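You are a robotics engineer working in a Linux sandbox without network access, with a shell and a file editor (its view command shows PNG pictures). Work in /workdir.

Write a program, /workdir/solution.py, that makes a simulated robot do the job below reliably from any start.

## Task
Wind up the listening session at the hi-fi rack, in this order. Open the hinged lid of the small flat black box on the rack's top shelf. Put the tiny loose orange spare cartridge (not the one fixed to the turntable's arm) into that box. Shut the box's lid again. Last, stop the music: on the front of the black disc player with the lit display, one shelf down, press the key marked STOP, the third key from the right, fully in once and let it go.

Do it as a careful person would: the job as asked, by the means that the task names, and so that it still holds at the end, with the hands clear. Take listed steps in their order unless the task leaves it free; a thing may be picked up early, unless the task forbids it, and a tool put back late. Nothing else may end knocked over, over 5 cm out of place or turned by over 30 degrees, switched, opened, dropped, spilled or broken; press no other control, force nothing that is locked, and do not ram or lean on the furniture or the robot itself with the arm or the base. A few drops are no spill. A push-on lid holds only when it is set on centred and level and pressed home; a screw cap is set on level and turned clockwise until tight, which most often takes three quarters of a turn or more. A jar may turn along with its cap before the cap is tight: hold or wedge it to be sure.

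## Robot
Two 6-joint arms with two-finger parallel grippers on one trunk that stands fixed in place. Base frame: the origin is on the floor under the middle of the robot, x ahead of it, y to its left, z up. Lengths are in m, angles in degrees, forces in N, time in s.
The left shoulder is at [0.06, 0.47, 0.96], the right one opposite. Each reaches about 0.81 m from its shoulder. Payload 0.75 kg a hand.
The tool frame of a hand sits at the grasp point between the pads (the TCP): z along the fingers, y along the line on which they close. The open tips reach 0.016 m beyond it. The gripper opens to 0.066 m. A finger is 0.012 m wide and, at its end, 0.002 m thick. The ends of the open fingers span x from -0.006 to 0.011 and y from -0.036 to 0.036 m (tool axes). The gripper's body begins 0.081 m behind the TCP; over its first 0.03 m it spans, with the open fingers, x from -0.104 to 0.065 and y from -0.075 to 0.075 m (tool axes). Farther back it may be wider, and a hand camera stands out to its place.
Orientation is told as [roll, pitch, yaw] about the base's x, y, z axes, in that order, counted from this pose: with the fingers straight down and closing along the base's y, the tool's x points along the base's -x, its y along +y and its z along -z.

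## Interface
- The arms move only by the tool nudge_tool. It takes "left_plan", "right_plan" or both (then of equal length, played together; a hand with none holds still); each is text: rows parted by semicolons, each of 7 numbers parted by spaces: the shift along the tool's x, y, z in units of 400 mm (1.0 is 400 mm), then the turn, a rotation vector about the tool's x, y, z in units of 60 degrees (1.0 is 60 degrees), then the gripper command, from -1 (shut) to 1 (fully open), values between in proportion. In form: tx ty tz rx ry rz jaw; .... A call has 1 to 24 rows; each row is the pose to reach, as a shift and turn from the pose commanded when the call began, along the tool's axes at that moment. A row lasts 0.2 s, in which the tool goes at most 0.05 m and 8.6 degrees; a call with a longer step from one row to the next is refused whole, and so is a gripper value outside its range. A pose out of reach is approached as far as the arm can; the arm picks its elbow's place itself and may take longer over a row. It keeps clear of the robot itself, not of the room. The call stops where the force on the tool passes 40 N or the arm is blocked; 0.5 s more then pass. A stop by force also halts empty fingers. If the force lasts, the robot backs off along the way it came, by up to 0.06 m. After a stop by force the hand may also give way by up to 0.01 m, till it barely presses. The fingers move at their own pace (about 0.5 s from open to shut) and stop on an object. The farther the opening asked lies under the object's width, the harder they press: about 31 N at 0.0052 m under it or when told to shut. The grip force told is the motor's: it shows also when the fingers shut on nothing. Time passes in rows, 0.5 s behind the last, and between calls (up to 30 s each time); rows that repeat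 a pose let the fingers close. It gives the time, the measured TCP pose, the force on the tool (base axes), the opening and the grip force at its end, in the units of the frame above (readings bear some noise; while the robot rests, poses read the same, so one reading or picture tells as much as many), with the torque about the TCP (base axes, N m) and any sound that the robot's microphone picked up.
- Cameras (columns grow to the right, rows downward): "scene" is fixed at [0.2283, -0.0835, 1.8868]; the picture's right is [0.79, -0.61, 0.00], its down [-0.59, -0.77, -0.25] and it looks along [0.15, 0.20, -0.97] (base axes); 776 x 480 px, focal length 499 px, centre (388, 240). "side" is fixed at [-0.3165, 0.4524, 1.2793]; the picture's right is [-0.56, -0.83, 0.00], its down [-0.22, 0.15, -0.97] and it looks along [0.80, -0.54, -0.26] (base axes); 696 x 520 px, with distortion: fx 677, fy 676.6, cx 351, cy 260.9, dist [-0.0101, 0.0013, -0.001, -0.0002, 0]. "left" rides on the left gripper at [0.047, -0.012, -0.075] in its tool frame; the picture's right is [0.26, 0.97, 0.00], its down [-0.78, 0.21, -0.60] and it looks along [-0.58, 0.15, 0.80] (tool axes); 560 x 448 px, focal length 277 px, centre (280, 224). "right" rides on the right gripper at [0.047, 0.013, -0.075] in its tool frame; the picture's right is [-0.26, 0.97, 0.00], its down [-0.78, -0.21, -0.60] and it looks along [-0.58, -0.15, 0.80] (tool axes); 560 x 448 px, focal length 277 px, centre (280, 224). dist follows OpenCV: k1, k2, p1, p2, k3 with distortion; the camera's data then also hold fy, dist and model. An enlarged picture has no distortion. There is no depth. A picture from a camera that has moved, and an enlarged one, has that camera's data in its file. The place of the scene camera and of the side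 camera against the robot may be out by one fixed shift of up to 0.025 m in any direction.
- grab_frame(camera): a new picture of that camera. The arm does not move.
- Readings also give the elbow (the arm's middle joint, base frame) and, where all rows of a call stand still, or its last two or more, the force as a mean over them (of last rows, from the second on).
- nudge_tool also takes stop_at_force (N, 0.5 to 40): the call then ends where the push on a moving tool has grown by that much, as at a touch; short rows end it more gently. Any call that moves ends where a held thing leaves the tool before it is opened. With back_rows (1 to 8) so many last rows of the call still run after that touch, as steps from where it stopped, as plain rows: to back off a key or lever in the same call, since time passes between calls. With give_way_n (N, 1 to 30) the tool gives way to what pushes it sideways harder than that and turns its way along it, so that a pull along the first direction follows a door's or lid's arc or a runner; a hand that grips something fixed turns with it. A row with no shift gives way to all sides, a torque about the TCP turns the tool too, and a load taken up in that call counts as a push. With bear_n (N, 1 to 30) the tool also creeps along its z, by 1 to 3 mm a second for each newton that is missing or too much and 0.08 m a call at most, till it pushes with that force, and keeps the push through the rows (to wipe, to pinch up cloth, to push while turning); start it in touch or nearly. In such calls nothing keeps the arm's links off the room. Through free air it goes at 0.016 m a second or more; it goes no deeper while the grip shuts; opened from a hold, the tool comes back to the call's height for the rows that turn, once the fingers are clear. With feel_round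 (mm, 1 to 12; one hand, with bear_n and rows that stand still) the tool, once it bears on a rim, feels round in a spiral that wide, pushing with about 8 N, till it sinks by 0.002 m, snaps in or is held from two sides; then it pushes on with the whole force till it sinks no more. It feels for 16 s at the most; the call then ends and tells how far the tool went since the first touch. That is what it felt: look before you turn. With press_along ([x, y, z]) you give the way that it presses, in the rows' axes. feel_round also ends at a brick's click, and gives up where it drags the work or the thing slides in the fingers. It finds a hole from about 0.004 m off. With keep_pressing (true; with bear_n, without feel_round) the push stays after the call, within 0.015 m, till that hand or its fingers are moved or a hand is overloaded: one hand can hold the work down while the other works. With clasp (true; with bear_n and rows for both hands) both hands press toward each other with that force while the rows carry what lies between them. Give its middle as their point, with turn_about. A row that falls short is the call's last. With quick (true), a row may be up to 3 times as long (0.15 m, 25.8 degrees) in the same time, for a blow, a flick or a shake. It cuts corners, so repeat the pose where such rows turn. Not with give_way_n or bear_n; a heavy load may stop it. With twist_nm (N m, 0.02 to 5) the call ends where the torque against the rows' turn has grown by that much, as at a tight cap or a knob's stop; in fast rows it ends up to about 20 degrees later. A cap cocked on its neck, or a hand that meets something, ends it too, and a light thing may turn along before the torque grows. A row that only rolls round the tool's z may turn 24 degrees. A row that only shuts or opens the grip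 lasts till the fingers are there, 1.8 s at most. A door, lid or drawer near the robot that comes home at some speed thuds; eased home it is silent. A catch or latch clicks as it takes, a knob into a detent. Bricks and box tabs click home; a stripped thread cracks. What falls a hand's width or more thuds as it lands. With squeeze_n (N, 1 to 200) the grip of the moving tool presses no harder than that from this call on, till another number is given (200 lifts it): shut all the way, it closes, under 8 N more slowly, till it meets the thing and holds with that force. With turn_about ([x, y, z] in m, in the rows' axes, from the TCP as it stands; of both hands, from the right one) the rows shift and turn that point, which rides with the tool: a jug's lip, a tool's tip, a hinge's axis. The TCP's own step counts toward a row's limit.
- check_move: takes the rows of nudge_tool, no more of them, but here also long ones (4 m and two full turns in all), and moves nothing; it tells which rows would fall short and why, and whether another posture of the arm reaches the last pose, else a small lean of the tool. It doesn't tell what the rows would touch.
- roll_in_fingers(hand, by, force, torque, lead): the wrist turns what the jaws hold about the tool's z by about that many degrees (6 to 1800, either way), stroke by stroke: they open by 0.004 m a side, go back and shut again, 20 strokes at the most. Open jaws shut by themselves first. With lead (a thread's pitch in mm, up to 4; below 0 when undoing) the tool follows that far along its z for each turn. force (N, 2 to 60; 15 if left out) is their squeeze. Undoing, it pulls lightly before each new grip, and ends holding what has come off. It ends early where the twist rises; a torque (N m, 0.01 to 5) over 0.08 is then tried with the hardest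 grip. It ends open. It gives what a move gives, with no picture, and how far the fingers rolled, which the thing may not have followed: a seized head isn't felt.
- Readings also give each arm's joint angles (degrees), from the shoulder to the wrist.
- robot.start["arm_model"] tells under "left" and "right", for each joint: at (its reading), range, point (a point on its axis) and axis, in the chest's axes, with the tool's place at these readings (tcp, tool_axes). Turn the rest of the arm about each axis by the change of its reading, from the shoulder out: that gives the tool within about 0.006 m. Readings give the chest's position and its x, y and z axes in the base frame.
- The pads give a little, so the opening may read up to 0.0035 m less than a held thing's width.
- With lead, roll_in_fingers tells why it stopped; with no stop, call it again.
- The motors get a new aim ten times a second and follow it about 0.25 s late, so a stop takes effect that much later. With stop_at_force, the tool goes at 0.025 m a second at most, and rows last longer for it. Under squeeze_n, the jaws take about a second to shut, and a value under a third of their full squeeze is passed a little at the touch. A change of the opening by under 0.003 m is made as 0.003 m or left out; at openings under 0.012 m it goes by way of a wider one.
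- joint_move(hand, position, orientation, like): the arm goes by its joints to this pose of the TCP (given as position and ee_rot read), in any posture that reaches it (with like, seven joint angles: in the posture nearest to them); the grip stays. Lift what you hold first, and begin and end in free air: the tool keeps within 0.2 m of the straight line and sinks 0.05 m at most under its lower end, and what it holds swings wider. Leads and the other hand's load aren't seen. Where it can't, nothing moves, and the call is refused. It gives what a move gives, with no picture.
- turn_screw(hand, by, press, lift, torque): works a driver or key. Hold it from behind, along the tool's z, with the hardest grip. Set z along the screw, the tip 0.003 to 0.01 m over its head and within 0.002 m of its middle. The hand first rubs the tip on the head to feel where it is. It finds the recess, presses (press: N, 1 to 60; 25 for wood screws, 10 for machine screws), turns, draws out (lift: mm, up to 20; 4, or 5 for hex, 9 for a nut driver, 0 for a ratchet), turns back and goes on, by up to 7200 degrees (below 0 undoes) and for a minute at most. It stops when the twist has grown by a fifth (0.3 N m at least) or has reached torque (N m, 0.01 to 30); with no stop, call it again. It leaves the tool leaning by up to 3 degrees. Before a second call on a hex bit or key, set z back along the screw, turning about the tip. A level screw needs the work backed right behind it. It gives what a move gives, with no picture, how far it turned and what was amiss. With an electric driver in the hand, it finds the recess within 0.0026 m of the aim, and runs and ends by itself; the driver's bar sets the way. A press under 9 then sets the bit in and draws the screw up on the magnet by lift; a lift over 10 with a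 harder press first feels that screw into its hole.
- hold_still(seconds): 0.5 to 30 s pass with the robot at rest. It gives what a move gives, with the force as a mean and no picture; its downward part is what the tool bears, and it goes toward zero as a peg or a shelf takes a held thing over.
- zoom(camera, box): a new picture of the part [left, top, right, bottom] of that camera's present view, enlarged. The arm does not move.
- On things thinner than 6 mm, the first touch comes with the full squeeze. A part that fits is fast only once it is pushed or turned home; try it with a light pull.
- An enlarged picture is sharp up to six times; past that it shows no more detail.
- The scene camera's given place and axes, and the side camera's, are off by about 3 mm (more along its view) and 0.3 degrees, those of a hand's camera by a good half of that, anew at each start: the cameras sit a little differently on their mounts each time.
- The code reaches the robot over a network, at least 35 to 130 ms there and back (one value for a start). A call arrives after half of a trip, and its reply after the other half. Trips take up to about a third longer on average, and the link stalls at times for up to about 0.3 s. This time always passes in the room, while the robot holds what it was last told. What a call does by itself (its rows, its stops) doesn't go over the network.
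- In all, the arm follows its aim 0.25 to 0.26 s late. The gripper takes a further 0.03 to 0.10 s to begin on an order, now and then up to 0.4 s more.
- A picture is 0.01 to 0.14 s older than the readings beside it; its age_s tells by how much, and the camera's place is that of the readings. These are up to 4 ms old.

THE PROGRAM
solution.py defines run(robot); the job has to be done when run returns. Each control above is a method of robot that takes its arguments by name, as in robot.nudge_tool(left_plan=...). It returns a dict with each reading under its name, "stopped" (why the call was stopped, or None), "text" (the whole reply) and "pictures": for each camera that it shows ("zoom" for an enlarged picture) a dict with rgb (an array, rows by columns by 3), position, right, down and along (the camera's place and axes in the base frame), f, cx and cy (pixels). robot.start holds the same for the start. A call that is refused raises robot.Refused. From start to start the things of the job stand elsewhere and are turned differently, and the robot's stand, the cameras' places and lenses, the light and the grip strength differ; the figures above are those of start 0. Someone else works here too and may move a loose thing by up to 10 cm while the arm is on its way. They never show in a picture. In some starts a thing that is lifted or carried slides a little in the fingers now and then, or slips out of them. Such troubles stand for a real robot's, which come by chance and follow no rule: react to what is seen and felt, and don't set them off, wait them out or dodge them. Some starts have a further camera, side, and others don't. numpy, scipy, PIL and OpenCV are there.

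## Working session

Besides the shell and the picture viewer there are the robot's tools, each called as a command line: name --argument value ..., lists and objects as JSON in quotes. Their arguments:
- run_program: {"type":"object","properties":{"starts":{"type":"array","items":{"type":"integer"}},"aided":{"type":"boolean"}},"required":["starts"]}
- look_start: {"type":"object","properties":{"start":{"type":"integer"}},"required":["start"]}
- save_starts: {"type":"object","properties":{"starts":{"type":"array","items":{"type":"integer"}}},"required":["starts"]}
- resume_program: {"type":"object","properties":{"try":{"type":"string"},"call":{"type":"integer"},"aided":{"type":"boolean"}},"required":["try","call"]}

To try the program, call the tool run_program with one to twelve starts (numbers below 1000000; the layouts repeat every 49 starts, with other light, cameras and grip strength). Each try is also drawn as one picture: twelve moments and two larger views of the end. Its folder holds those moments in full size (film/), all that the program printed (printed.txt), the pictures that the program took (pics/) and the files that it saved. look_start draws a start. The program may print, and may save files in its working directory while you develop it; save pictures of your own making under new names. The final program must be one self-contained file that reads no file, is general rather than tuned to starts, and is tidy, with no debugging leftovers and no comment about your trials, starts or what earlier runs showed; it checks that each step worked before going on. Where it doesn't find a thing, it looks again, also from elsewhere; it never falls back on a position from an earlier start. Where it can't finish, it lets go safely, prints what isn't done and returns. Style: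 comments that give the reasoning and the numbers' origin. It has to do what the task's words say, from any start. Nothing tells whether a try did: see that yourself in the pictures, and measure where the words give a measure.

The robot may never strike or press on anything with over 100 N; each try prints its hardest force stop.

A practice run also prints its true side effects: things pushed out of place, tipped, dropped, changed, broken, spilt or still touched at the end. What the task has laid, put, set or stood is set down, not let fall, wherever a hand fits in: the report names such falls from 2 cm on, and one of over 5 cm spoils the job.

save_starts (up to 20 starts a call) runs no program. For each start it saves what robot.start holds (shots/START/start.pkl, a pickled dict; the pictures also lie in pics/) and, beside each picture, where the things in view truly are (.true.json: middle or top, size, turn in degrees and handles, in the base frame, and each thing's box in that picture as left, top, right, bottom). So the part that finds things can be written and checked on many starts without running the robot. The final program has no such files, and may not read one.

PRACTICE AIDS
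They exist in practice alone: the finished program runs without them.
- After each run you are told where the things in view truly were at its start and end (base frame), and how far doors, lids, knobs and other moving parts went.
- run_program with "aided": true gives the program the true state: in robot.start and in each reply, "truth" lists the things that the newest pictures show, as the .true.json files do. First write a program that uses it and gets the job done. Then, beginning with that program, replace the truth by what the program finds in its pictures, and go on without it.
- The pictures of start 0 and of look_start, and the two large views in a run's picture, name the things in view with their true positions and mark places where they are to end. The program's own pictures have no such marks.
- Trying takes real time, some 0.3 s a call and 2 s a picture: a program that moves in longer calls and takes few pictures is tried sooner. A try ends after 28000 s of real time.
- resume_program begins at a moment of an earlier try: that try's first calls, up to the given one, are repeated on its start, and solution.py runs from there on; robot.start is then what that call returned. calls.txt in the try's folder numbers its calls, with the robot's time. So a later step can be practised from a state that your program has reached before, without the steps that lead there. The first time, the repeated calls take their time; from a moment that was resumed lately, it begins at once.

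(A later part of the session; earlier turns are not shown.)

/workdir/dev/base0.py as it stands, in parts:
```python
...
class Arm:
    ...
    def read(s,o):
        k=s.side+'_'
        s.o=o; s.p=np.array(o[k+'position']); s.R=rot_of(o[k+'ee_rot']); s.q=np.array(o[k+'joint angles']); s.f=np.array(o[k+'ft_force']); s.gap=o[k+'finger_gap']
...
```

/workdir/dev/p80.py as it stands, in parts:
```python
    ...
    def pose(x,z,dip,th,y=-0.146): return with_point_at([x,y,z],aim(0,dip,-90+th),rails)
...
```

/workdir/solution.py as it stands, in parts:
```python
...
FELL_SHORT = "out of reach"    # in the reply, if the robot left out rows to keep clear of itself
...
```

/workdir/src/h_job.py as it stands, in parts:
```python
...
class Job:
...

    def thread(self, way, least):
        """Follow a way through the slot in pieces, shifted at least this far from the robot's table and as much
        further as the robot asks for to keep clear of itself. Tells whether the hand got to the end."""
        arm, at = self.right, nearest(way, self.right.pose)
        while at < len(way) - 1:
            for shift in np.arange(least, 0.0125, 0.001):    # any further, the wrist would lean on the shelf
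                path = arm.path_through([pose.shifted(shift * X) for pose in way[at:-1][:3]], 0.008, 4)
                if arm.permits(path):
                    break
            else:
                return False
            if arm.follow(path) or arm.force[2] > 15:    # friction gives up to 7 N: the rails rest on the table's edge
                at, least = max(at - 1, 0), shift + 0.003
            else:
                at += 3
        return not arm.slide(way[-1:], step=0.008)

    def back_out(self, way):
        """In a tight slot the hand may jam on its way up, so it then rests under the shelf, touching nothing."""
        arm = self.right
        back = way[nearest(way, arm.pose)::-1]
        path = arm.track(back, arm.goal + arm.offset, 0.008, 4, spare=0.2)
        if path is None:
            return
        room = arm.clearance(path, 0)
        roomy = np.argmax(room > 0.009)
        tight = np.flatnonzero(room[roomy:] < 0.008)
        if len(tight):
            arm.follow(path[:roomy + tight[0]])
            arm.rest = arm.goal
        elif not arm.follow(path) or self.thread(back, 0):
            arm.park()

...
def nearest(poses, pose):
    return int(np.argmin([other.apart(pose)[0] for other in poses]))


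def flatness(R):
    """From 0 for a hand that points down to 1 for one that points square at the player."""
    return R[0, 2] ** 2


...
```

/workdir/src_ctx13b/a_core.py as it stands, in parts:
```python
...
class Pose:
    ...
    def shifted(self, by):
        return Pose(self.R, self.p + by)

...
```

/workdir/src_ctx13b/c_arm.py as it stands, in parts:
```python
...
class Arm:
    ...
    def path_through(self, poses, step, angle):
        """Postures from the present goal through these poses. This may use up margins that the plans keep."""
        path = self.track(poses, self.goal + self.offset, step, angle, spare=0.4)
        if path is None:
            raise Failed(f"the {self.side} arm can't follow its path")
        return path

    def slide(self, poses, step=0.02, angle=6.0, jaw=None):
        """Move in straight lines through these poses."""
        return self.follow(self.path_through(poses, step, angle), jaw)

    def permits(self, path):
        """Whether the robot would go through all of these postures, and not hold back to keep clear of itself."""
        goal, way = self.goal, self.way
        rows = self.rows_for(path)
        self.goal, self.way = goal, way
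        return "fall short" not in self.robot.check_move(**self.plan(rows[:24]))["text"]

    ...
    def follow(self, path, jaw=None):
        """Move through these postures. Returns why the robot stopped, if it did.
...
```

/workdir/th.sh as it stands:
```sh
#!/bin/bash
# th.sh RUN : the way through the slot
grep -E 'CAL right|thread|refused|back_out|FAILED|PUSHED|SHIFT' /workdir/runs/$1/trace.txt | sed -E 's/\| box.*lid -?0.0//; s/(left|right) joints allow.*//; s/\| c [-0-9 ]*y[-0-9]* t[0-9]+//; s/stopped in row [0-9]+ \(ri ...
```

```bash
cd /workdir; python3 - <<'EOF'
p='src/h_job.py'; s=open(p).read()
a=s.index('    def thread(self, way, least):'); b=s.index('    def back_out(self, way):')
s=s[:a]+'''    def thread(self, way, least):
        """Follow a way through the slot in pieces; tells whether the hand got to its end.

        Each piece is shifted this far from the robot's table, or as much further as the robot asks for. The table's
        place is only known to 5 mm, so if the rails come down on its edge, they are lifted and put further out.
        """
        arm, at = self.right, nearest(way, self.right.pose)
        while at < len(way) - 1:
            for shift in np.arange(least, 0.0105, 0.001):    # any further, the wrist would lean on the shelf
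                path = arm.path_through([pose.shifted(shift * X) for pose in way[at:-1][:3]], 0.008, 4)
                if arm.permits(path):
                    break
            else:
                return False
            if arm.follow(path) or flatness(arm.pose.R) < 0.1 and arm.force[2] > 15:    # twice the friction there
                at, least = max(at - 1, 0), shift + 0.003
            else:
                at += 3
        return not arm.slide(way[-1:], step=0.008)

'''+s[b:]
open(p,'w').write(s)
EOF
awk 'length>120' src/*.py; sed -n '/def raise_lid/,/def carry/p' src/h_job.py; cp -r src src_ctx14a; ./mk.sh dev/full.py; cat dev/full.py
```

```text
    def raise_lid(self):
        """With the upper fingertip under it, swing the lid up and lay it flat against the plinth.

        The last push is under the plinth's top edge, so that a gap for a finger stays between lid and cover.
        """
        arm, x, gap = self.left, self.box.p[0], 0.045
        arm.slide([edgewise(x, BOX_LONG, 0.017, 35, 0.030)], step=0.004, angle=4, jaw=0.030)
        arm.slide([edgewise(x, BOX_LONG + 0.002, 0.017, 35, gap)], step=0.004, jaw=gap)
        over_wall = [edgewise(x, BOX_LONG + 0.007, z, 35, gap) for z in (0.019, RIM_Z + 0.011)]
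        arm.slide(over_wall, step=0.006)
        arm.slide([edgewise(x, y, z, 33, -gap) for y, z in ((0.080, 0.081), (0.055, 0.090))], step=0.007)
        arm.slide([edgewise(x, y, z, 36, -0.02) for y, z in ((0.030, 0.085), (0.014, 0.072), (0.003, 0.070))],
                  step=0.006, jaw=0.02)
        arm.slide([edgewise(x, 0.03, 0.075, 36, -0.02), edgewise(x, 0.10, 0.11, 30, -0.02)])
        self.note_box(at_wall(x, 0.068), 90)

    def look_into_box(self):
        """Look at the box from the side; gives that picture if its lid is up, else None."""
        x = self.box.p[0]
        for view in self.tour(self.left, [(x - 0.10, 0.08, 0.16, -20, 62), (x - 0.09, 0.08, 0.10, -20, 50),
                                          (x - 0.13, 0.09, 0.19, -15, 68)], 0.015):
            found = find_box(view, self.box, 0.11, lids=range(0, 33, 8))    # further up, the label faces away
            if found:
                return self.note_box(*found)
            box = find_open_box(view, self.box, 0.11)
            lid = lid_angle(view, box) if box else 0
            if lid:
                self.note_box(box, lid)
                return view if lid > 78 else None
        return self.seek_box()

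    def shut_lid(self):
        """Shut it, and put the box back. A stiff catch is pressed home there, where the shelf backs the lip."""
        self.bring_lid_down()
        self.put_box_back()
        for _ in range(2):
            if not self.left.clicked(self.heard_when_open):
                self.press_lid(self.box @ ((0.012 - BOX_LONG / 2) * X))
                self.put_box_back()
        if not self.left.clicked(self.heard_when_open):
            raise Failed("the lid's catch doesn't click")

    def bring_lid_down(self):
        for hook_y in (0, 0.005, -0.005, 0.003, -0.003, 0.008):    # an upright lid is at y 0 to 0.008
            if self.lid == 0:
                return
            if self.lid > 35:
                self.lower_lid(hook_y)
            self.press_lid([self.box.p[0], SHELF_LEFT - 0.010])    # any further out, the box would tip
            self.look_into_box()
        if self.lid:
            raise Failed("the lid doesn't come down")

    def lower_lid(self, hook_y):
        """Hook the fingers behind the lid's top, at this y if it is upright, and bring it down.

        Between an upright lid and the cover there is barely room for one fingertip, which may land on the
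        lid's edge instead. That drags it too, but would jam further down. So the hook is then set anew.
        """
        if self.lid > 80:
            self.sweep_lid([(self.lid, 0.140), (self.lid, 0.114), (72, 0.113), (72, 0.140)], 0.032, hook_y)
            self.note_box(self.box, 73)
        hook = self.lid + 10
        arc = zip(np.linspace(hook, 30, 6), np.linspace(0.108, 0.098, 6))    # inward: that pins the light box
        self.sweep_lid([(hook, 0.140), *arc], 0)
        self.left.ease()
        self.left.slide([self.left.pose.shifted(0.015 * Z - 0.05 * self.left.pose.R[:, 2])], step=0.01)
        self.note_box(self.box, 28)

    def sweep_lid(self, places, gap, least_y=0.0):
        """Take the upper fingertip through places 6 mm behind the lid, given by its angle and the radius."""
        arm = self.left

        def behind(angle, radius, lean):
            _, y, z = self.box @ lid_frame(angle) @ (-radius, 0, LID_Z - RIM_Z + 0.006)
            R = turn(-np.radians(lean) * Y) @ aim(-90, np.clip(angle - 20, 28, 58), -90)
            return with_point_at([self.box.p[0], max(y, least_y), z], R, TIPS - gap / 2 * Y)

        plans = []
        for lean in (0, 12, 24, 36):    # toward the robot, just as far as keeps the elbow well bent
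            poses = [behind(*place, lean) for place in places]
            q = arm.posture(poses[0].shifted(0.012 * (Y + Z)))
            path = None if q is None else arm.track(poses, q)
            if path is not None:
                plans.append((min(path[:, 2].min(), WELL_BENT), q, poses))
        _, q, poses = max(plans, key=lambda plan: plan[0], default=(0, None, None))
        arm.go(q, jaw=gap)
        arm.slide(poses[:1], step=0.008)
        arm.true_up()
        arm.slide(poses[1:], step=0.006)

    def press_lid(self, place):
        """Press down on the lid here, in steps, till its catch clicks."""
        arm = self.left
        high = LID_Z + 0.025 + 0.09 * np.tan(np.radians(self.lid))
        heading = next((h for h in (-76, -60) if arm.posture(on_lid(place, high, h)) is not None), -45)
        arm.go(on_lid(place, high, heading), jaw=0.02)
        heard = len(arm.sounds)
        for z in LID_Z - np.arange(0.002, 0.045, 0.004):
            stopped = arm.slide([on_lid(place, z, heading)], step=0.006)
            missed = (arm.pose @ TIPS_LOW)[2] < RIM_Z - 0.002
            if stopped or missed or arm.clicked(heard) or np.linalg.norm(arm.force) > 33:
                break
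        arm.ease()
        arm.slide([arm.pose.shifted(0.03 * Z)])
        self.note_box(self.box)

    def put_box_back(self):
        """Back to where it stood: it counts as in place within 5 cm and 30 degrees."""
        self.bring_box(self.box_home, 0.012, 10)
        distance, angle = self.box.apart(self.box_home)
        if distance > 0.04 or angle > 25:
            raise Failed("the box doesn't go back to its place")

    # ------------------------------------------------------------ the cartridge

    def seek_cartridge(self, arm):
        """Look along the shelf, beginning with this arm's camera."""
        for arm in (arm, arm.other):
            arm.other.park()
            for view in self.tour(arm, CARTRIDGE_LOOKS[arm.side], 0.015):
                self.cartridge = find_cartridge(view)
                if self.cartridge:
                    return
        raise Failed("the cartridge isn't seen")

    def stow_cartridge(self):
        seen = (find_cartridge(view) for view in self.right.views + self.left.views)
        self.cartridge, arm = next(filter(None, seen), None), self.left
        for _ in range(12):
            if self.cartridge is None:
                self.seek_cartridge(arm)
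            plan = self.plan_move(self.cartridge)
            if plan is None:    # seemingly out of reach: see whether it really lies there
                self.cartridge, arm = None, arm.other
                continue
            arm, heading, dip, poses = plan
            if not self.pick(arm, heading, dip):
                continue
            self.carry(arm, poses)
            self.cartridge = Pose(yawed(poses[-1].yaw), poses[-1] @ TIPS)    # the next pick checks on this
            if self.cartridge.p[1] > 0:
                view = self.look_into_box()
                if view and holds_cartridge(view, self.box):
                    return
                self.cartridge = view and find_cartridge(view)
                if not view:
                    self.open_lid()
        raise Failed("the cartridge doesn't get into the box")

    def plan_move(self, cartridge):
        """The next move with the cartridge: the arm, the heading and dip of its grip, and the poses; or None."""
        x, y, _ = cartridge.p
        planners = [(self.left, self.plan_to_box), (self.right, self.plan_relay)] if x < 0 or y > 0 else []
        if x > -0.016 and y < 0:
            planners += [(arm, plan_pull) for arm in ((self.right, self.left) if y < -0.2 else (self.left, self.right))]
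        for arm, planner in planners:
            arm.other.park()
            plan = planner(arm, cartridge)
            if plan:
                return arm, *plan
        return None

    def plan_to_box(self, arm, cartridge):
        """A grip, and the poses that carry the cartridge from there into the box; or None."""
        y = cartridge.p[1]
        low, high = GRIP_Z + CARRY, RIM_Z + 0.027    # held by its top and tilted, it hangs 24 mm under the tips
        inside = self.box.p[:2] + (0.006, 0.012)    # leaves the slanting fingers most room between the walls
        beside = [min(-0.03, self.box.p[0] - 0.08), inside[1] - 0.01]
        for heading, dip, q in grips(arm, cartridge):
            # Only a steeper hand fits into the box. Tilted by under 35 degrees, the cartridge settles flat.
            steep = [(h, d) for d in (62, 55, 68) for h in (-30, -20, -45) if d - dip <= 35]
            free = [(h, d) for h in (15, 0, -15, -30, -45, -60) for d in (27, 36, 45, 55, 65, 72)]
            stations = [(lifted(cartridge), None)]
            if y < -0.05:
                stations += [((STRIP_X, y + 0.04, low), None), ((-0.023, -0.005, low), free)]
            stations += [((*beside, low + 0.003), free), ((*beside, high), free), ((*inside, high), steep),
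                         ((*inside, WALL + 0.009), None)]
            poses = find_way(arm, q, (heading, dip), stations, set())
            if poses:
                return heading, dip, poses
        return None

    def plan_relay(self, arm, cartridge):
        """A grip, and poses that set the cartridge down where the other hand gets it; or None."""
        y = cartridge.p[1]
        for heading, dip, q in grips(arm, cartridge):
            plans = []
            for to in np.arange(-0.04, y + 0.02, -0.025):
                ends = [(h, dip) for h in (0, 15, -15, 30)
                        if next(grips(arm.other, Pose(yawed(h), [STRIP_X, to, 0])), None)]
                stations = [(lifted(cartridge), None), ((STRIP_X, to, GRIP_Z + CARRY), ends),
                            ((STRIP_X, to, GRIP_Z - 0.001), None)]
                poses = find_way(arm, q, (heading, dip), stations, set())
                if poses:
                    plans.append((heading, dip, poses))
            if plans:
                return plans[len(plans) // 2]    # well within the reach of both
        return None

    def pick(self, arm, heading, dip):
        """Look again from close by, as it may have been moved, and take it; tells whether it is held."""
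        expected = self.cartridge
        arm.go(way_to_grip(expected, heading, dip)[0], jaw=OPEN)
        self.cartridge = find_cartridge(arm.look())
        if self.cartridge is None or np.linalg.norm((self.cartridge.p - expected.p)[:2]) > 0.012:
            return False
        way = way_to_grip(self.cartridge, heading, dip)
        if not arm.reaches(way[1:]):
            return False
        arm.slide(way[1:2], step=0.008, jaw=0.05)
        arm.true_up()
        arm.slide(way[2:], step=0.006)
        arm.set_jaw(0)
        if arm.gap > 0.010:    # it is 16 mm wide, and the pads give 3.5 mm
            return True
        arm.set_jaw(0.05)
        arm.slide(way[-2::-1], step=0.008)
        self.cartridge = find_cartridge(arm.look())
        return False

    def carry(self, arm, poses):

_run=run
def _wrap(name):
    f=getattr(Job,name)
    def g(J,*a,**k):
        t=_time.process_time(); log('>>',name,*[round(x,3) for x in a if isinstance(x,(int,float))]); r=f(J,*a,**k)
        log('<<',name,r if isinstance(r,(bool,np.bool_,float,np.ndarray)) else '','box',J.box and (J.box.p*1000).round(),J.box and round(J.box.yaw),'lid',J.lid,'cart',J.cartridge and ((J.cartridge.p*1000).round(),round(J.cartridge.yaw)),'cpu %.1f'%(_time.process_time()-t)); return r
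    setattr(Job,name,g)
for _n in 'open_lid crack_lid get_under_lid lower_lid press_key seek_key raise_lid look_into_box shut_lid press_lid put_box_back seek_cartridge stow_cartridge pick carry press_stop hover_over_box plan_relay plan_move seek_box withdraw give_up'.split(): _wrap(_n)
_fi=Failed.__init__
Failed.__init__=lambda e,*a:(log("FAILED",*a,_who()),_fi(e,*a))[1]
def run(robot):
    begin(robot)
    try: _run(robot)
    finally: dump()
```

run_program --starts '[186,180,103,116,134,85]' --aided true

```text
start 186: the program ran to its end; ended at 405 s after 235 calls; force stops 0; side effects: none; picture: runs/091_start186/film.png
truly, at the start (base frame, m): stylus box lid middle [0.329, 0.215, 0.916], turned to -0.0 degrees (shut 0.0, open 105.0); spare cartridge middle [0.307, -0.13, 0.893], turned -90.0 degrees; stylus box middle [0.33, 0.215, 0.899], turned -81.0 degrees; disc player stop key middle [0.348, -0.208, 0.701], slid to -0.0 (shut 0.0, open 0.002); brass weight middle [0.365, 0.086, 0.986], turned -90.0 degrees; black turntable start key middle [0.365, -0.261, 0.98], slid to -0.0 (shut 0.0, open 0.002); black turntable speed key middle [0.365, -0.221, 0.98], slid to -0.0 (shut 0.0, open 0.002); record middle [0.54, -0.046, 0.995], turned -90.0 degrees; black turntable platter middle [0.54, -0.046, 0.981], turned to -0.0 degrees (shut 0.0, open 360.0); turntable lid middle [0.521, -0.096, 1.028], turned to -0.0 degrees (shut 0.0, open 75.0); black turntable cue lever middle [0.582, -0.276, 0.985], turned to -0.0 degrees (shut 0.0, open 50.0); fir cone middle [0.39, -0.015, 0.791], turned -86.0 degrees; fir cone middle [0.401, -0.828, 0.967], turned -96.0 degrees; black turntable middle [0.527, -0.096, 0.952], turned -90.0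 degrees; black turntable arm tube middle [0.636, -0.246, 1.022], turned to -0.1 degrees (shut 0.0, open 14.0); black turntable tonearm middle [0.643, -0.246, 1.016], turned to -0.0 degrees (shut 0.0, open 51.0)
truly, at the end (base frame, m): stylus box lid middle [0.335, 0.208, 0.916], turned to -0.0 degrees (shut 0.0, open 105.0); spare cartridge middle [0.319, 0.212, 0.899], turned -7.0 degrees; stylus box middle [0.336, 0.208, 0.899], turned -76.0 degrees; disc player stop key middle [0.348, -0.208, 0.701], slid to -0.0 (shut 0.0, open 0.002); disc player open key middle [0.348, -0.08, 0.701], slid to -0.0 (shut 0.0, open 0.002); disc player play key middle [0.348, -0.13, 0.701], slid to -0.0 (shut 0.0, open 0.002); disc player pause key middle [0.348, -0.17, 0.701], slid to -0.0 (shut 0.0, open 0.002); fir cone middle [0.39, -0.015, 0.791], turned -86.0 degrees; disc player power key middle [0.348, 0.085, 0.675], slid to -0.0 (shut 0.0, open 0.002); disc tray middle [0.441, 0.025, 0.726], slid to 0.0 (shut 0.0, open 0.15); disc player middle [0.525, -0.1, 0.698], turned -90.0 degrees; red ornament middle [0.35, -0.349, 0.649], turned -90.0 degrees; black turntable speed key middle [0.365, -0.221, 0.98], slid to -0.0 (shut 0.0, open 0.002); black turntable start key middle [0.365, -0.261, 0.98], slid to -0.0 (shut 0.0, open 0.002); black turntable middle [0.527, -0.096, 0.952], turned -90.0 degrees; audio converter middle [0.475, -0.102, 0.439], turned -90.0 degrees
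truly, parts that move: stylus box lid turns from 0 (shut) to 105 (open) degrees: -0 at the start, -0 to 90 on the way, -0 at the end; disc player stop key slides from 0 (shut) to 2 (open) mm: -0 at the start, -0 to 2 on the way, -0 at the end; black turntable start key slides from 0 (shut) to 2 (open) mm: -0 at the start, -0 to -0 on the way, -0 at the end; black turntable speed key slides from 0 (shut) to 2 (open) mm: -0 at the start, -0 to -0 on the way, -0 at the end; black turntable platter turns from 0 (shut) to 360 (open) degrees: -0 at the start, -0 to -0 on the way, 0 at the end; turntable lid turns from 0 (shut) to 75 (open) degrees: -0 at the start, -0 to -0 on the way, -0 at the end; black turntable cue lever turns from 0 (shut) to 50 (open) degrees: -0 at the start, -0 to -0 on the way, -0 at the end; black turntable arm tube turns from 0 (shut) to 14 (open) degrees: -0.1 at the start, -0.1 to -0.1 on the way, -0.1 at the end
Done.

start 180: the program ran to its end; ended at 398 s after 255 calls; force stops 0; side effects: none; picture: runs/091_start180/film.png
truly, at the start (base frame, m): stylus box lid middle [0.361, 0.214, 0.916], turned to -0.0 degrees (shut 0.0, open 105.0); spare cartridge middle [0.302, -0.155, 0.893], turned -165.0 degrees; stylus box middle [0.36, 0.214, 0.899], turned 89.0 degrees; disc player stop key middle [0.348, -0.208, 0.701], slid to -0.0 (shut 0.0, open 0.002); brass weight middle [0.365, 0.086, 0.986], turned -90.0 degrees; black turntable start key middle [0.365, -0.261, 0.98], slid to -0.0 (shut 0.0, open 0.002); black turntable speed key middle [0.365, -0.221, 0.98], slid to -0.0 (shut 0.0, open 0.002); black turntable cue lever middle [0.582, -0.276, 0.985], turned to -0.0 degrees (shut 0.0, open 50.0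); record middle [0.54, -0.046, 0.995], turned -90.0 degrees; black turntable platter middle [0.54, -0.046, 0.981], turned to -0.0 degrees (shut 0.0, open 360.0); fir cone middle [0.401, -0.828, 0.967], turned -96.0 degrees; turntable lid middle [0.521, -0.096, 1.028], turned to -0.0 degrees (shut 0.0, open 75.0); black turntable arm tube middle [0.636, -0.246, 1.022], turned to -0.1 degrees (shut 0.0, open 14.0); black turntable tonearm middle [0.643, -0.246, 1.016], turned to -0.0 degrees (shut 0.0, open 51.0)
truly, at the end (base frame, m): stylus box lid middle [0.362, 0.215, 0.916], turned to -0.0 degrees (shut 0.0, open 105.0); spare cartridge middle [0.388, 0.223, 0.899], turned 165.0 degrees; stylus box middle [0.361, 0.215, 0.899], turned 94.0 degrees; disc player stop key middle [0.348, -0.208, 0.701], slid to -0.0 (shut 0.0, open 0.002); disc player open key middle [0.348, -0.08, 0.701], slid to -0.0 (shut 0.0, open 0.002); disc player play key middle [0.348, -0.13, 0.701], slid to -0.0 (shut 0.0, open 0.002); disc player pause key middle [0.348, -0.17, 0.701], slid to -0.0 (shut 0.0, open 0.002); fir cone middle [0.39, -0.015, 0.791], turned -86.0 degrees; disc player back key middle [0.348, -0.248, 0.701], slid to -0.0 (shut 0.0, open 0.002); disc player next key middle [0.348, -0.284, 0.701], slid to -0.0 (shut 0.0, open 0.002); disc tray middle [0.441, 0.025, 0.726], slid to 0.0 (shut 0.0, open 0.15); disc player power key middle [0.348, 0.085, 0.675], slid to -0.0 (shut 0.0, open 0.002); disc player middle [0.525, -0.1, 0.698], turned -90.0 degrees; red ornament middle [0.35, -0.349, 0.649], turned -90.0 degrees; black turntable speed key middle [0.365, -0.221, 0.98], slid to -0.0 (shut 0.0, open 0.002); black turntable start key middle [0.365, -0.261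, 0.98], slid to -0.0 (shut 0.0, open 0.002)
truly, parts that move: stylus box lid turns from 0 (shut) to 105 (open) degrees: -0 at the start, -0 to 90 on the way, -0 at the end; disc player stop key slides from 0 (shut) to 2 (open) mm: -0 at the start, -0 to 2 on the way, -0 at the end; black turntable start key slides from 0 (shut) to 2 (open) mm: -0 at the start, -0 to -0 on the way, -0 at the end; black turntable speed key slides from 0 (shut) to 2 (open) mm: -0 at the start, -0 to -0 on the way, -0 at the end; black turntable cue lever turns from 0 (shut) to 50 (open) degrees: -0 at the start, -0 to -0 on the way, -0 at the end; black turntable platter turns from 0 (shut) to 360 (open) degrees: -0 at the start, -0 to -0 on the way, 0 at the end; turntable lid turns from 0 (shut) to 75 (open) degrees: -0 at the start, -0 to -0 on the way, -0 at the end; black turntable arm tube turns from 0 (shut) to 14 (open) degrees: -0.1 at the start, -0.1 to -0.1 on the way, -0.1 at the end
Done.

start 103: the program ran to its end; ended at 395 s after 227 calls; force stops 0; side effects: none; picture: runs/091_start103/film.png
truly, at the start (base frame, m): stylus box lid middle [0.388, 0.315, 0.916], turned to -0.0 degrees (shut 0.0, open 105.0); spare cartridge middle [0.307, -0.03, 0.893], turned -90.0 degrees; stylus box middle [0.389, 0.315, 0.899], turned -83.0 degrees; disc player stop key middle [0.348, -0.108, 0.701], slid to -0.0 (shut 0.0, open 0.002); brass weight middle [0.365, 0.186, 0.986], turned -90.0 degrees; fir cone middle [0.401, -0.728, 0.967], turned -96.0 degrees; black turntable start key middle [0.365, -0.161, 0.98], slid to -0.0 (shut 0.0, open 0.002); black turntable speed key middle [0.365, -0.121, 0.98], slid to -0.0 (shut 0.0, open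 0.002); fir cone middle [0.349, -0.855, 0.965], turned 76.0 degrees; black turntable cue lever middle [0.582, -0.176, 0.985], turned to -0.0 degrees (shut 0.0, open 50.0)
truly, at the end (base frame, m): stylus box lid middle [0.395, 0.311, 0.916], turned to -0.0 degrees (shut 0.0, open 105.0); spare cartridge middle [0.382, 0.321, 0.899], turned -10.0 degrees; stylus box middle [0.396, 0.311, 0.899], turned -81.0 degrees; disc player stop key middle [0.348, -0.108, 0.701], slid to -0.0 (shut 0.0, open 0.002); disc player open key middle [0.348, 0.02, 0.701], slid to -0.0 (shut 0.0, open 0.002); disc player play key middle [0.348, -0.03, 0.701], slid to -0.0 (shut 0.0, open 0.002); disc player pause key middle [0.348, -0.07, 0.701], slid to -0.0 (shut 0.0, open 0.002); fir cone middle [0.39, 0.085, 0.791], turned -86.0 degrees; disc player back key middle [0.348, -0.148, 0.701], slid to -0.0 (shut 0.0, open 0.002); fir cone middle [0.445, 0.012, 0.79], turned -93.0 degrees; disc tray middle [0.441, 0.125, 0.726], slid to 0.0 (shut 0.0, open 0.15); disc player power key middle [0.348, 0.185, 0.675], slid to -0.0 (shut 0.0, open 0.002); disc player next key middle [0.348, -0.184, 0.701], slid to -0.0 (shut 0.0, open 0.002); disc player middle [0.525, 0.0, 0.698], turned -90.0 degrees; red ornament middle [0.35, -0.249, 0.649], turned -90.0 degrees; black turntable speed key middle [0.365, -0.121, 0.98], slid to -0.0 (shut 0.0, open 0.002)
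truly, parts that move: stylus box lid turns from 0 (shut) to 105 (open) degrees: -0 at the start, -0 to 90.1 on the way, -0 at the end; disc player stop key slides from 0 (shut) to 2 (open) mm: -0 at the start, -0 to 2 on the way, -0 at the end; black turntable start key slides from 0 (shut) to 2 (open) mm: -0 at the start, -0 to -0 on the way, -0 at the end; black turntable speed key slides from 0 (shut) to 2 (open) mm: -0 at the start, -0 to -0 on the way, -0 at the end; black turntable cue lever turns from 0 (shut) to 50 (open) degrees: -0 at the start, -0 to -0 on the way, -0 at the end; turntable lid turns from 0 (shut) to 75 (open) degrees: -0 at the start, -0 to -0 on the way, -0 at the end; black turntable platter turns from 0 (shut) to 360 (open) degrees: -0 at the start, -0 to -0 on the way, 0 at the end; disc tray slides from 0 (shut) to 150 (open) mm: 0 at the start, 0 to 0 on the way, 0 at the end
Done.

start 116: the program ran to its end; ended at 386 s after 232 calls; force stops 0; side effects: none; picture: runs/091_start116/film.png
truly, at the start (base frame, m): stylus box lid middle [0.329, 0.195, 0.916], turned to -0.0 degrees (shut 0.0, open 105.0); spare cartridge middle [0.304, -0.178, 0.893], turned -159.0 degrees; stylus box middle [0.33, 0.195, 0.899], turned -90.0 degrees; disc player stop key middle [0.348, -0.208, 0.701], slid to -0.0 (shut 0.0, open 0.002); brass weight middle [0.365, 0.086, 0.986], turned -90.0 degrees; black turntable start key middle [0.365, -0.261, 0.98], slid to -0.0 (shut 0.0, open 0.002); black turntable speed key middle [0.365, -0.221, 0.98], slid to -0.0 (shut 0.0, open 0.002); record middle [0.54, -0.046, 0.995], turned -90.0 degrees; black turntable platter middle [0.54, -0.046, 0.981], turned to -0.0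 degrees (shut 0.0, open 360.0); turntable lid middle [0.521, -0.096, 1.028], turned to -0.0 degrees (shut 0.0, open 75.0); black turntable cue lever middle [0.582, -0.276, 0.985], turned to -0.0 degrees (shut 0.0, open 50.0); fir cone middle [0.401, -0.828, 0.967], turned -96.0 degrees; black turntable middle [0.527, -0.096, 0.952], turned -90.0 degrees; black turntable arm tube middle [0.636, -0.246, 1.022], turned to -0.1 degrees (shut 0.0, open 14.0); black turntable tonearm middle [0.643, -0.246, 1.016], turned to -0.0 degrees (shut 0.0, open 51.0)
truly, at the end (base frame, m): stylus box lid middle [0.329, 0.194, 0.916], turned to -0.0 degrees (shut 0.0, open 105.0); spare cartridge middle [0.319, 0.202, 0.899], turned -20.0 degrees; stylus box middle [0.33, 0.194, 0.899], turned -92.0 degrees; disc player stop key middle [0.348, -0.208, 0.701], slid to -0.0 (shut 0.0, open 0.002); disc player open key middle [0.348, -0.08, 0.701], slid to -0.0 (shut 0.0, open 0.002); disc player play key middle [0.348, -0.13, 0.701], slid to -0.0 (shut 0.0, open 0.002); disc player pause key middle [0.348, -0.17, 0.701], slid to -0.0 (shut 0.0, open 0.002); fir cone middle [0.39, -0.015, 0.791], turned -86.0 degrees; fir cone middle [0.4, -0.19, 0.789], turned -88.0 degrees; disc player back key middle [0.348, -0.248, 0.701], slid to -0.0 (shut 0.0, open 0.002); disc tray middle [0.441, 0.025, 0.726], slid to 0.0 (shut 0.0, open 0.15); disc player next key middle [0.348, -0.284, 0.701], slid to -0.0 (shut 0.0, open 0.002); disc player middle [0.525, -0.1, 0.698], turned -90.0 degrees; red ornament middle [0.35, -0.349, 0.649], turned -90.0 degrees; black turntable speed key middle [0.365, -0.221, 0.98], slid to -0.0 (shut 0.0, open 0.002); black turntable middle [0.527, -0.096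, 0.952], turned -90.0 degrees
truly, parts that move: stylus box lid turns from 0 (shut) to 105 (open) degrees: -0 at the start, -0 to 90 on the way, -0 at the end; disc player stop key slides from 0 (shut) to 2 (open) mm: -0 at the start, -0 to 2 on the way, -0 at the end; black turntable start key slides from 0 (shut) to 2 (open) mm: -0 at the start, -0 to -0 on the way, -0 at the end; black turntable speed key slides from 0 (shut) to 2 (open) mm: -0 at the start, -0 to -0 on the way, -0 at the end; black turntable platter turns from 0 (shut) to 360 (open) degrees: -0 at the start, -0 to -0 on the way, 0 at the end; turntable lid turns from 0 (shut) to 75 (open) degrees: -0 at the start, -0 to -0 on the way, -0 at the end; black turntable cue lever turns from 0 (shut) to 50 (open) degrees: -0 at the start, -0 to -0 on the way, -0 at the end; black turntable arm tube turns from 0 (shut) to 14 (open) degrees: -0.1 at the start, -0.1 to -0.1 on the way, -0.1 at the end
Done.

start 134: the program ran to its end; ended at 386 s after 194 calls; force stops 1, the hardest at 46 N; side effects: none; picture: runs/091_start134/film.png
truly, at the start (base frame, m): stylus box lid middle [0.377, 0.155, 0.916], turned to -0.0 degrees (shut 0.0, open 105.0); spare cartridge middle [0.357, -0.18, 0.893], turned -90.0 degrees; stylus box middle [0.376, 0.155, 0.899], turned 102.0 degrees; disc player stop key middle [0.398, -0.258, 0.701], slid to -0.0 (shut 0.0, open 0.002); brass weight middle [0.415, 0.036, 0.986], turned -90.0 degrees; black turntable speed key middle [0.415, -0.271, 0.98], slid to -0.0 (shut 0.0, open 0.002); black turntable start key middle [0.415, -0.311, 0.98], slid to -0.0 (shut 0.0, open 0.002); turntable lid middle [0.571, -0.146, 1.028], turned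 to -0.0 degrees (shut 0.0, open 75.0); record middle [0.59, -0.096, 0.995], turned -90.0 degrees; black turntable platter middle [0.59, -0.096, 0.981], turned to -0.0 degrees (shut 0.0, open 360.0); black turntable middle [0.577, -0.146, 0.952], turned -90.0 degrees; fir cone middle [0.44, -0.065, 0.791], turned -86.0 degrees; fir cone middle [0.495, -0.138, 0.79], turned -93.0 degrees; fir cone middle [0.45, -0.24, 0.789], turned -88.0 degrees
truly, at the end (base frame, m): stylus box lid middle [0.379, 0.162, 0.916], turned to -0.0 degrees (shut 0.0, open 105.0); spare cartridge middle [0.351, 0.144, 0.899], turned 167.0 degrees; stylus box middle [0.378, 0.162, 0.899], turned 110.0 degrees; disc player stop key middle [0.398, -0.258, 0.701], slid to -0.0 (shut 0.0, open 0.002); black turntable start key middle [0.415, -0.311, 0.98], slid to -0.0 (shut 0.0, open 0.002); black turntable speed key middle [0.415, -0.271, 0.98], slid to -0.0 (shut 0.0, open 0.002)
truly, parts that move: stylus box lid turns from 0 (shut) to 105 (open) degrees: -0 at the start, -0 to 90 on the way, -0 at the end; disc player stop key slides from 0 (shut) to 2 (open) mm: -0 at the start, -0 to 2 on the way, -0 at the end; black turntable speed key slides from 0 (shut) to 2 (open) mm: -0 at the start, -0 to -0 on the way, -0 at the end; black turntable start key slides from 0 (shut) to 2 (open) mm: -0 at the start, -0 to -0 on the way, -0 at the end; turntable lid turns from 0 (shut) to 75 (open) degrees: -0 at the start, -0 to -0 on the way, -0 at the end; black turntable platter turns from 0 (shut) to 360 (open) degrees: -0 at the start, -0 to -0 on the way, 0 at the end; disc tray slides from 0 (shut) to 150 (open) mm: 0 at the start, 0 to 0 on the way, 0 at the end; disc player open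 key slides from 0 (shut) to 2 (open) mm: -0 at the start, -0 to -0 on the way, -0 at the end
Done.

start 85: the program ran to its end; ended at 378 s after 191 calls; force stops 0; side effects: none; picture: runs/091_start85/film.png
truly, at the start (base frame, m): stylus box lid middle [0.377, 0.155, 0.916], turned to -0.0 degrees (shut 0.0, open 105.0); spare cartridge middle [0.357, -0.18, 0.893], turned -90.0 degrees; stylus box middle [0.376, 0.155, 0.899], turned 102.0 degrees; disc player stop key middle [0.398, -0.258, 0.701], slid to -0.0 (shut 0.0, open 0.002); brass weight middle [0.415, 0.036, 0.986], turned -90.0 degrees; black turntable speed key middle [0.415, -0.271, 0.98], slid to -0.0 (shut 0.0, open 0.002); turntable lid middle [0.571, -0.146, 1.028], turned to -0.0 degrees (shut 0.0, open 75.0); black turntable start key middle [0.415, -0.311, 0.98], slid to -0.0 (shut 0.0, open 0.002); record middle [0.59, -0.096, 0.995], turned -90.0 degrees; black turntable platter middle [0.59, -0.096, 0.981], turned to -0.0 degrees (shut 0.0, open 360.0); black turntable middle [0.577, -0.146, 0.952], turned -90.0 degrees; fir cone middle [0.44, -0.065, 0.791], turned -86.0 degrees; fir cone middle [0.45, -0.24, 0.789], turned -88.0 degrees
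truly, at the end (base frame, m): stylus box lid middle [0.379, 0.155, 0.916], turned to -0.0 degrees (shut 0.0, open 105.0); spare cartridge middle [0.389, 0.144, 0.899], turned 166.0 degrees; stylus box middle [0.378, 0.154, 0.899], turned 106.0 degrees; disc player stop key middle [0.398, -0.258, 0.701], slid to -0.0 (shut 0.0, open 0.002); black turntable start key middle [0.415, -0.311, 0.98], slid to -0.0 (shut 0.0, open 0.002); black turntable speed key middle [0.415, -0.271, 0.98], slid to -0.0 (shut 0.0, open 0.002)
truly, parts that move: stylus box lid turns from 0 (shut) to 105 (open) degrees: -0 at the start, -0 to 90 on the way, -0 at the end; disc player stop key slides from 0 (shut) to 2 (open) mm: -0 at the start, -0 to 2 on the way, -0 at the end; black turntable speed key slides from 0 (shut) to 2 (open) mm: -0 at the start, -0 to -0 on the way, -0 at the end; turntable lid turns from 0 (shut) to 75 (open) degrees: -0 at the start, -0 to -0 on the way, -0 at the end; black turntable start key slides from 0 (shut) to 2 (open) mm: -0 at the start, -0 to -0 on the way, -0 at the end; black turntable platter turns from 0 (shut) to 360 (open) degrees: -0 at the start, -0 to -0 on the way, 0 at the end; disc tray slides from 0 (shut) to 150 (open) mm: 0 at the start, 0 to 0 on the way, 0 at the end; disc player open key slides from 0 (shut) to 2 (open) mm: -0 at the start, -0 to -0 on the way, -0 at the end
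Done.
```

```bash
cd /workdir; grep -n -B6 -A4 'STOP stopped' runs/091_start134/trace.txt | sed -E 's/(left|right) joints allow.*//; s/\| c [-0-9 ]*y[-0-9]* t[0-9]+//' | cut -c1-170; for s in 186 180 103 116; do echo == $s; ./th.sh 091_start$s | grep -E 'CAL|LEAN|STOP|f [-0-9]+ [-0-9]+ (1[5-9]|[2-9][0-9])'; done; grep -c leant runs/091_start*/trace.txt
```

```text
50-crack_lid:1103   l n26 t126 tip 56 156 19 h-90 d-3 g0 f -5 -1 6 | box 50 65 13 y-86 t0 lid -0.0  
51-crack_lid:1104   l n4  t128 tip 55 135 16 h-90 d-3 g0 f -8 2 6 | box 50 65 13 y-86 t0 lid -0.0  
52-crack_lid:1108   l n6  t130 tip 59 119 17 h-89 d-4 g0 f -16 17 9 | box 50 60 14 y-90 t1 lid -0.0  
53-crack_lid:1108   l n2  t131 tip 60 119 17 h-88 d-4 g0 f 8 20 -7 | box 51 59 14 y-90 t2 lid -0.0  
54-crack_lid:1108   l n2  t132 tip 61 119 17 h-87 d-4 g0 f 9 22 -9 | box 52 59 14 y-90 t2 lid -0.0  
55-crack_lid:1108   l n3  t133 tip 61 119 17 h-86 d-4 g0 f 9 28 -9 | box 52 59 15 y-90 t2 lid -0.0  
56:crack_lid:1117   l n4  t135 tip 62 121 25 h-86 d-4 g15 f -2 0 0 | box 53 59 15 y-90 t2 lid 3.4  STOP stopped in row 2 (left hand): the force on the tool passed its lim
57-crack_lid:1117   l n8  t137 tip 62 120 24 h-86 d-4 g26 f 8 26 -10 | box 53 60 14 y-90 t1 lid 2.7  stops so far: 1, the hardest at 46 N
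58-crack_lid:1120   l n7  t139 tip 54 137 26 h-90 d-4 g27 f -9 -1 7 | box 43 60 13 y-90 t0 lid 3.1  stops so far: 1, the hardest at 46 N
59-<< crack_lid 0.11876080288122429 box [55. 63.  0.] -86 lid 0 cart None cpu 0.3
60->> get_under_lid 0.119 0.005
== 186
   CAL right 6 [ 0.16 -0.04 -0.04 -0.75 -1.35 1.3 ] [ 6. -4.5 -1.5] 0.25552208068138443
   thread n4 t367 tip -88 -232 -144 h161 d86 f -2 0 23 
   thread n5 t369 tip -83 -236 -150 h173 d85 f 3 4 5 LEAN wrist 10 N
   thread n4 t370 tip -72 -238 -159 h27 d89 f 1 0 5 LEAN wrist 14 N
== 180
   CAL right 6 [-0.8 -0.14 -0.14 2.5 -0.72 -1.92] [ 5. 0. -0.5] 0.21093389635274148
   thread n5 t361 tip -94 -238 -148 h-179 d83 f -3 -5 0 STOP out of reach 
   thread n5 t363 tip -81 -237 -149 h-175 d85 f -3 0 8 LEAN wrist 24 N
   thread n4 t364 tip -67 -235 -153 h8 d88 f -3 -1 12 LEAN wrist 26 N
   thread n4 t366 tip -59 -237 -166 h-3 d84 f -2 0 6 LEAN wrist 30 N
   thread n4 t367 tip -48 -239 -176 h-1 d81 f -1 -4 5 LEAN wrist 5 N
== 103
   CAL right 6 [ 0.75 0.01 0.01 -2.11 1.29 -1.17] [-4.5 -2.5 -1. ] 0.27061266949183355
   thread n4 t359 tip -82 -231 -141 h110 d88 f -2 1 22 
== 116
   CAL right 6 [ 0.51 -0.08 -0.08 -2.06 0.97 2.36] [-1.5 -3.5 -0.5] 0.19337269550319613
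runs/091_start103/trace.txt:0
runs/091_start116/trace.txt:0
runs/091_start134/trace.txt:0
runs/091_start180/trace.txt:4
runs/091_start186/trace.txt:2
runs/091_start85/trace.txt:0
```

```bash
cd /workdir; python3 - <<'EOF'
p='src/h_job.py'; s=open(p).read()
old=s[s.index('            if arm.follow(path) or flatness(arm.pose.R) < 0.1'):s.index('            else:\n                at += 3')]
new='''            stopped = arm.follow(path)
            if stopped or flatness(arm.pose.R) < 0.1 and arm.force[2] > 15:    # twice what friction gives there
                at, least = max(at - 1, 0), shift + (0.001 if stopped == FELL_SHORT else 0.003)
'''
s=s.replace(old,new); open(p,'w').write(s)
EOF
sed -n '/def press_stop/,/def press_key/p' src/h_job.py; awk 'length>120' src/*.py; cat src/*.py > solution.py; python3 -c "import solution; print('ok')"; python3 -m pyflakes solution.py 2>&1 | head; rm -rf src_ctx14b; cp -r src src_ctx14b; md5sum solution.py; wc -l solution.py
```

```text
    def press_stop(self):
        if self.key_pressed:
            return
        arm, heard = self.right, len(self.right.sounds)
        self.left.park()
        way = self.plan_to_key()
        for _ in range(4):
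            if way[nearest(way, arm.pose)].apart(arm.pose)[0] > 0.02:    # else it waits there after a try
                arm.go(way[0], jaw=0)
                arm.true_up()
            try:
                if self.thread(way, -0.003):    # the robot guards against its table, but not against the shelf
                    return self.press_key(way[-1])
            finally:
                self.key_pressed = arm.clicked(heard)
                self.back_out(way)
        raise Failed("the hand doesn't get under the shelf")

    def thread(self, way, least):
        """Follow a way through the slot in pieces; tells whether the hand got to its end.

        Each piece is shifted this far from the robot's table, or as much further as the robot asks for. The table's
        place is only known to 5 mm, so if the rails come down on its edge, they are lifted and put further out.
        """
        arm, at = self.right, nearest(way, self.right.pose)
        while at < len(way) - 1:
            for shift in np.arange(least, 0.0105, 0.001):    # any further, the wrist would lean on the shelf
                path = arm.path_through([pose.shifted(shift * X) for pose in way[at:-1][:3]], 0.008, 4)
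                if arm.permits(path):
                    break
            else:
                return False
            stopped = arm.follow(path)
            if stopped or flatness(arm.pose.R) < 0.1 and arm.force[2] > 15:    # twice what friction gives there
                at, least = max(at - 1, 0), shift + (0.001 if stopped == FELL_SHORT else 0.003)
            else:
                at += 3
        return not arm.slide(way[-1:], step=0.008)

    def back_out(self, way):
        """In a tight slot the hand may jam on its way up, so it then rests under the shelf, touching nothing."""
        arm = self.right
        back = way[nearest(way, arm.pose)::-1]
        path = arm.track(back, arm.goal + arm.offset, 0.008, 4, spare=0.2)
        if path is None:
            return
        room = arm.clearance(path, 0)
        roomy = np.argmax(room > 0.009)
        tight = np.flatnonzero(room[roomy:] < 0.008)
        if len(tight):
            arm.follow(path[:roomy + tight[0]])
            arm.rest = arm.goal
        elif not arm.follow(path) or self.thread(back, 0):
            arm.park()

    def press_key(self, stand_off):
ok
python3.13: No module named pyflakes
bb9863db36115dcca5d8c387cf29569c  solution.py
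1664 solution.py
```

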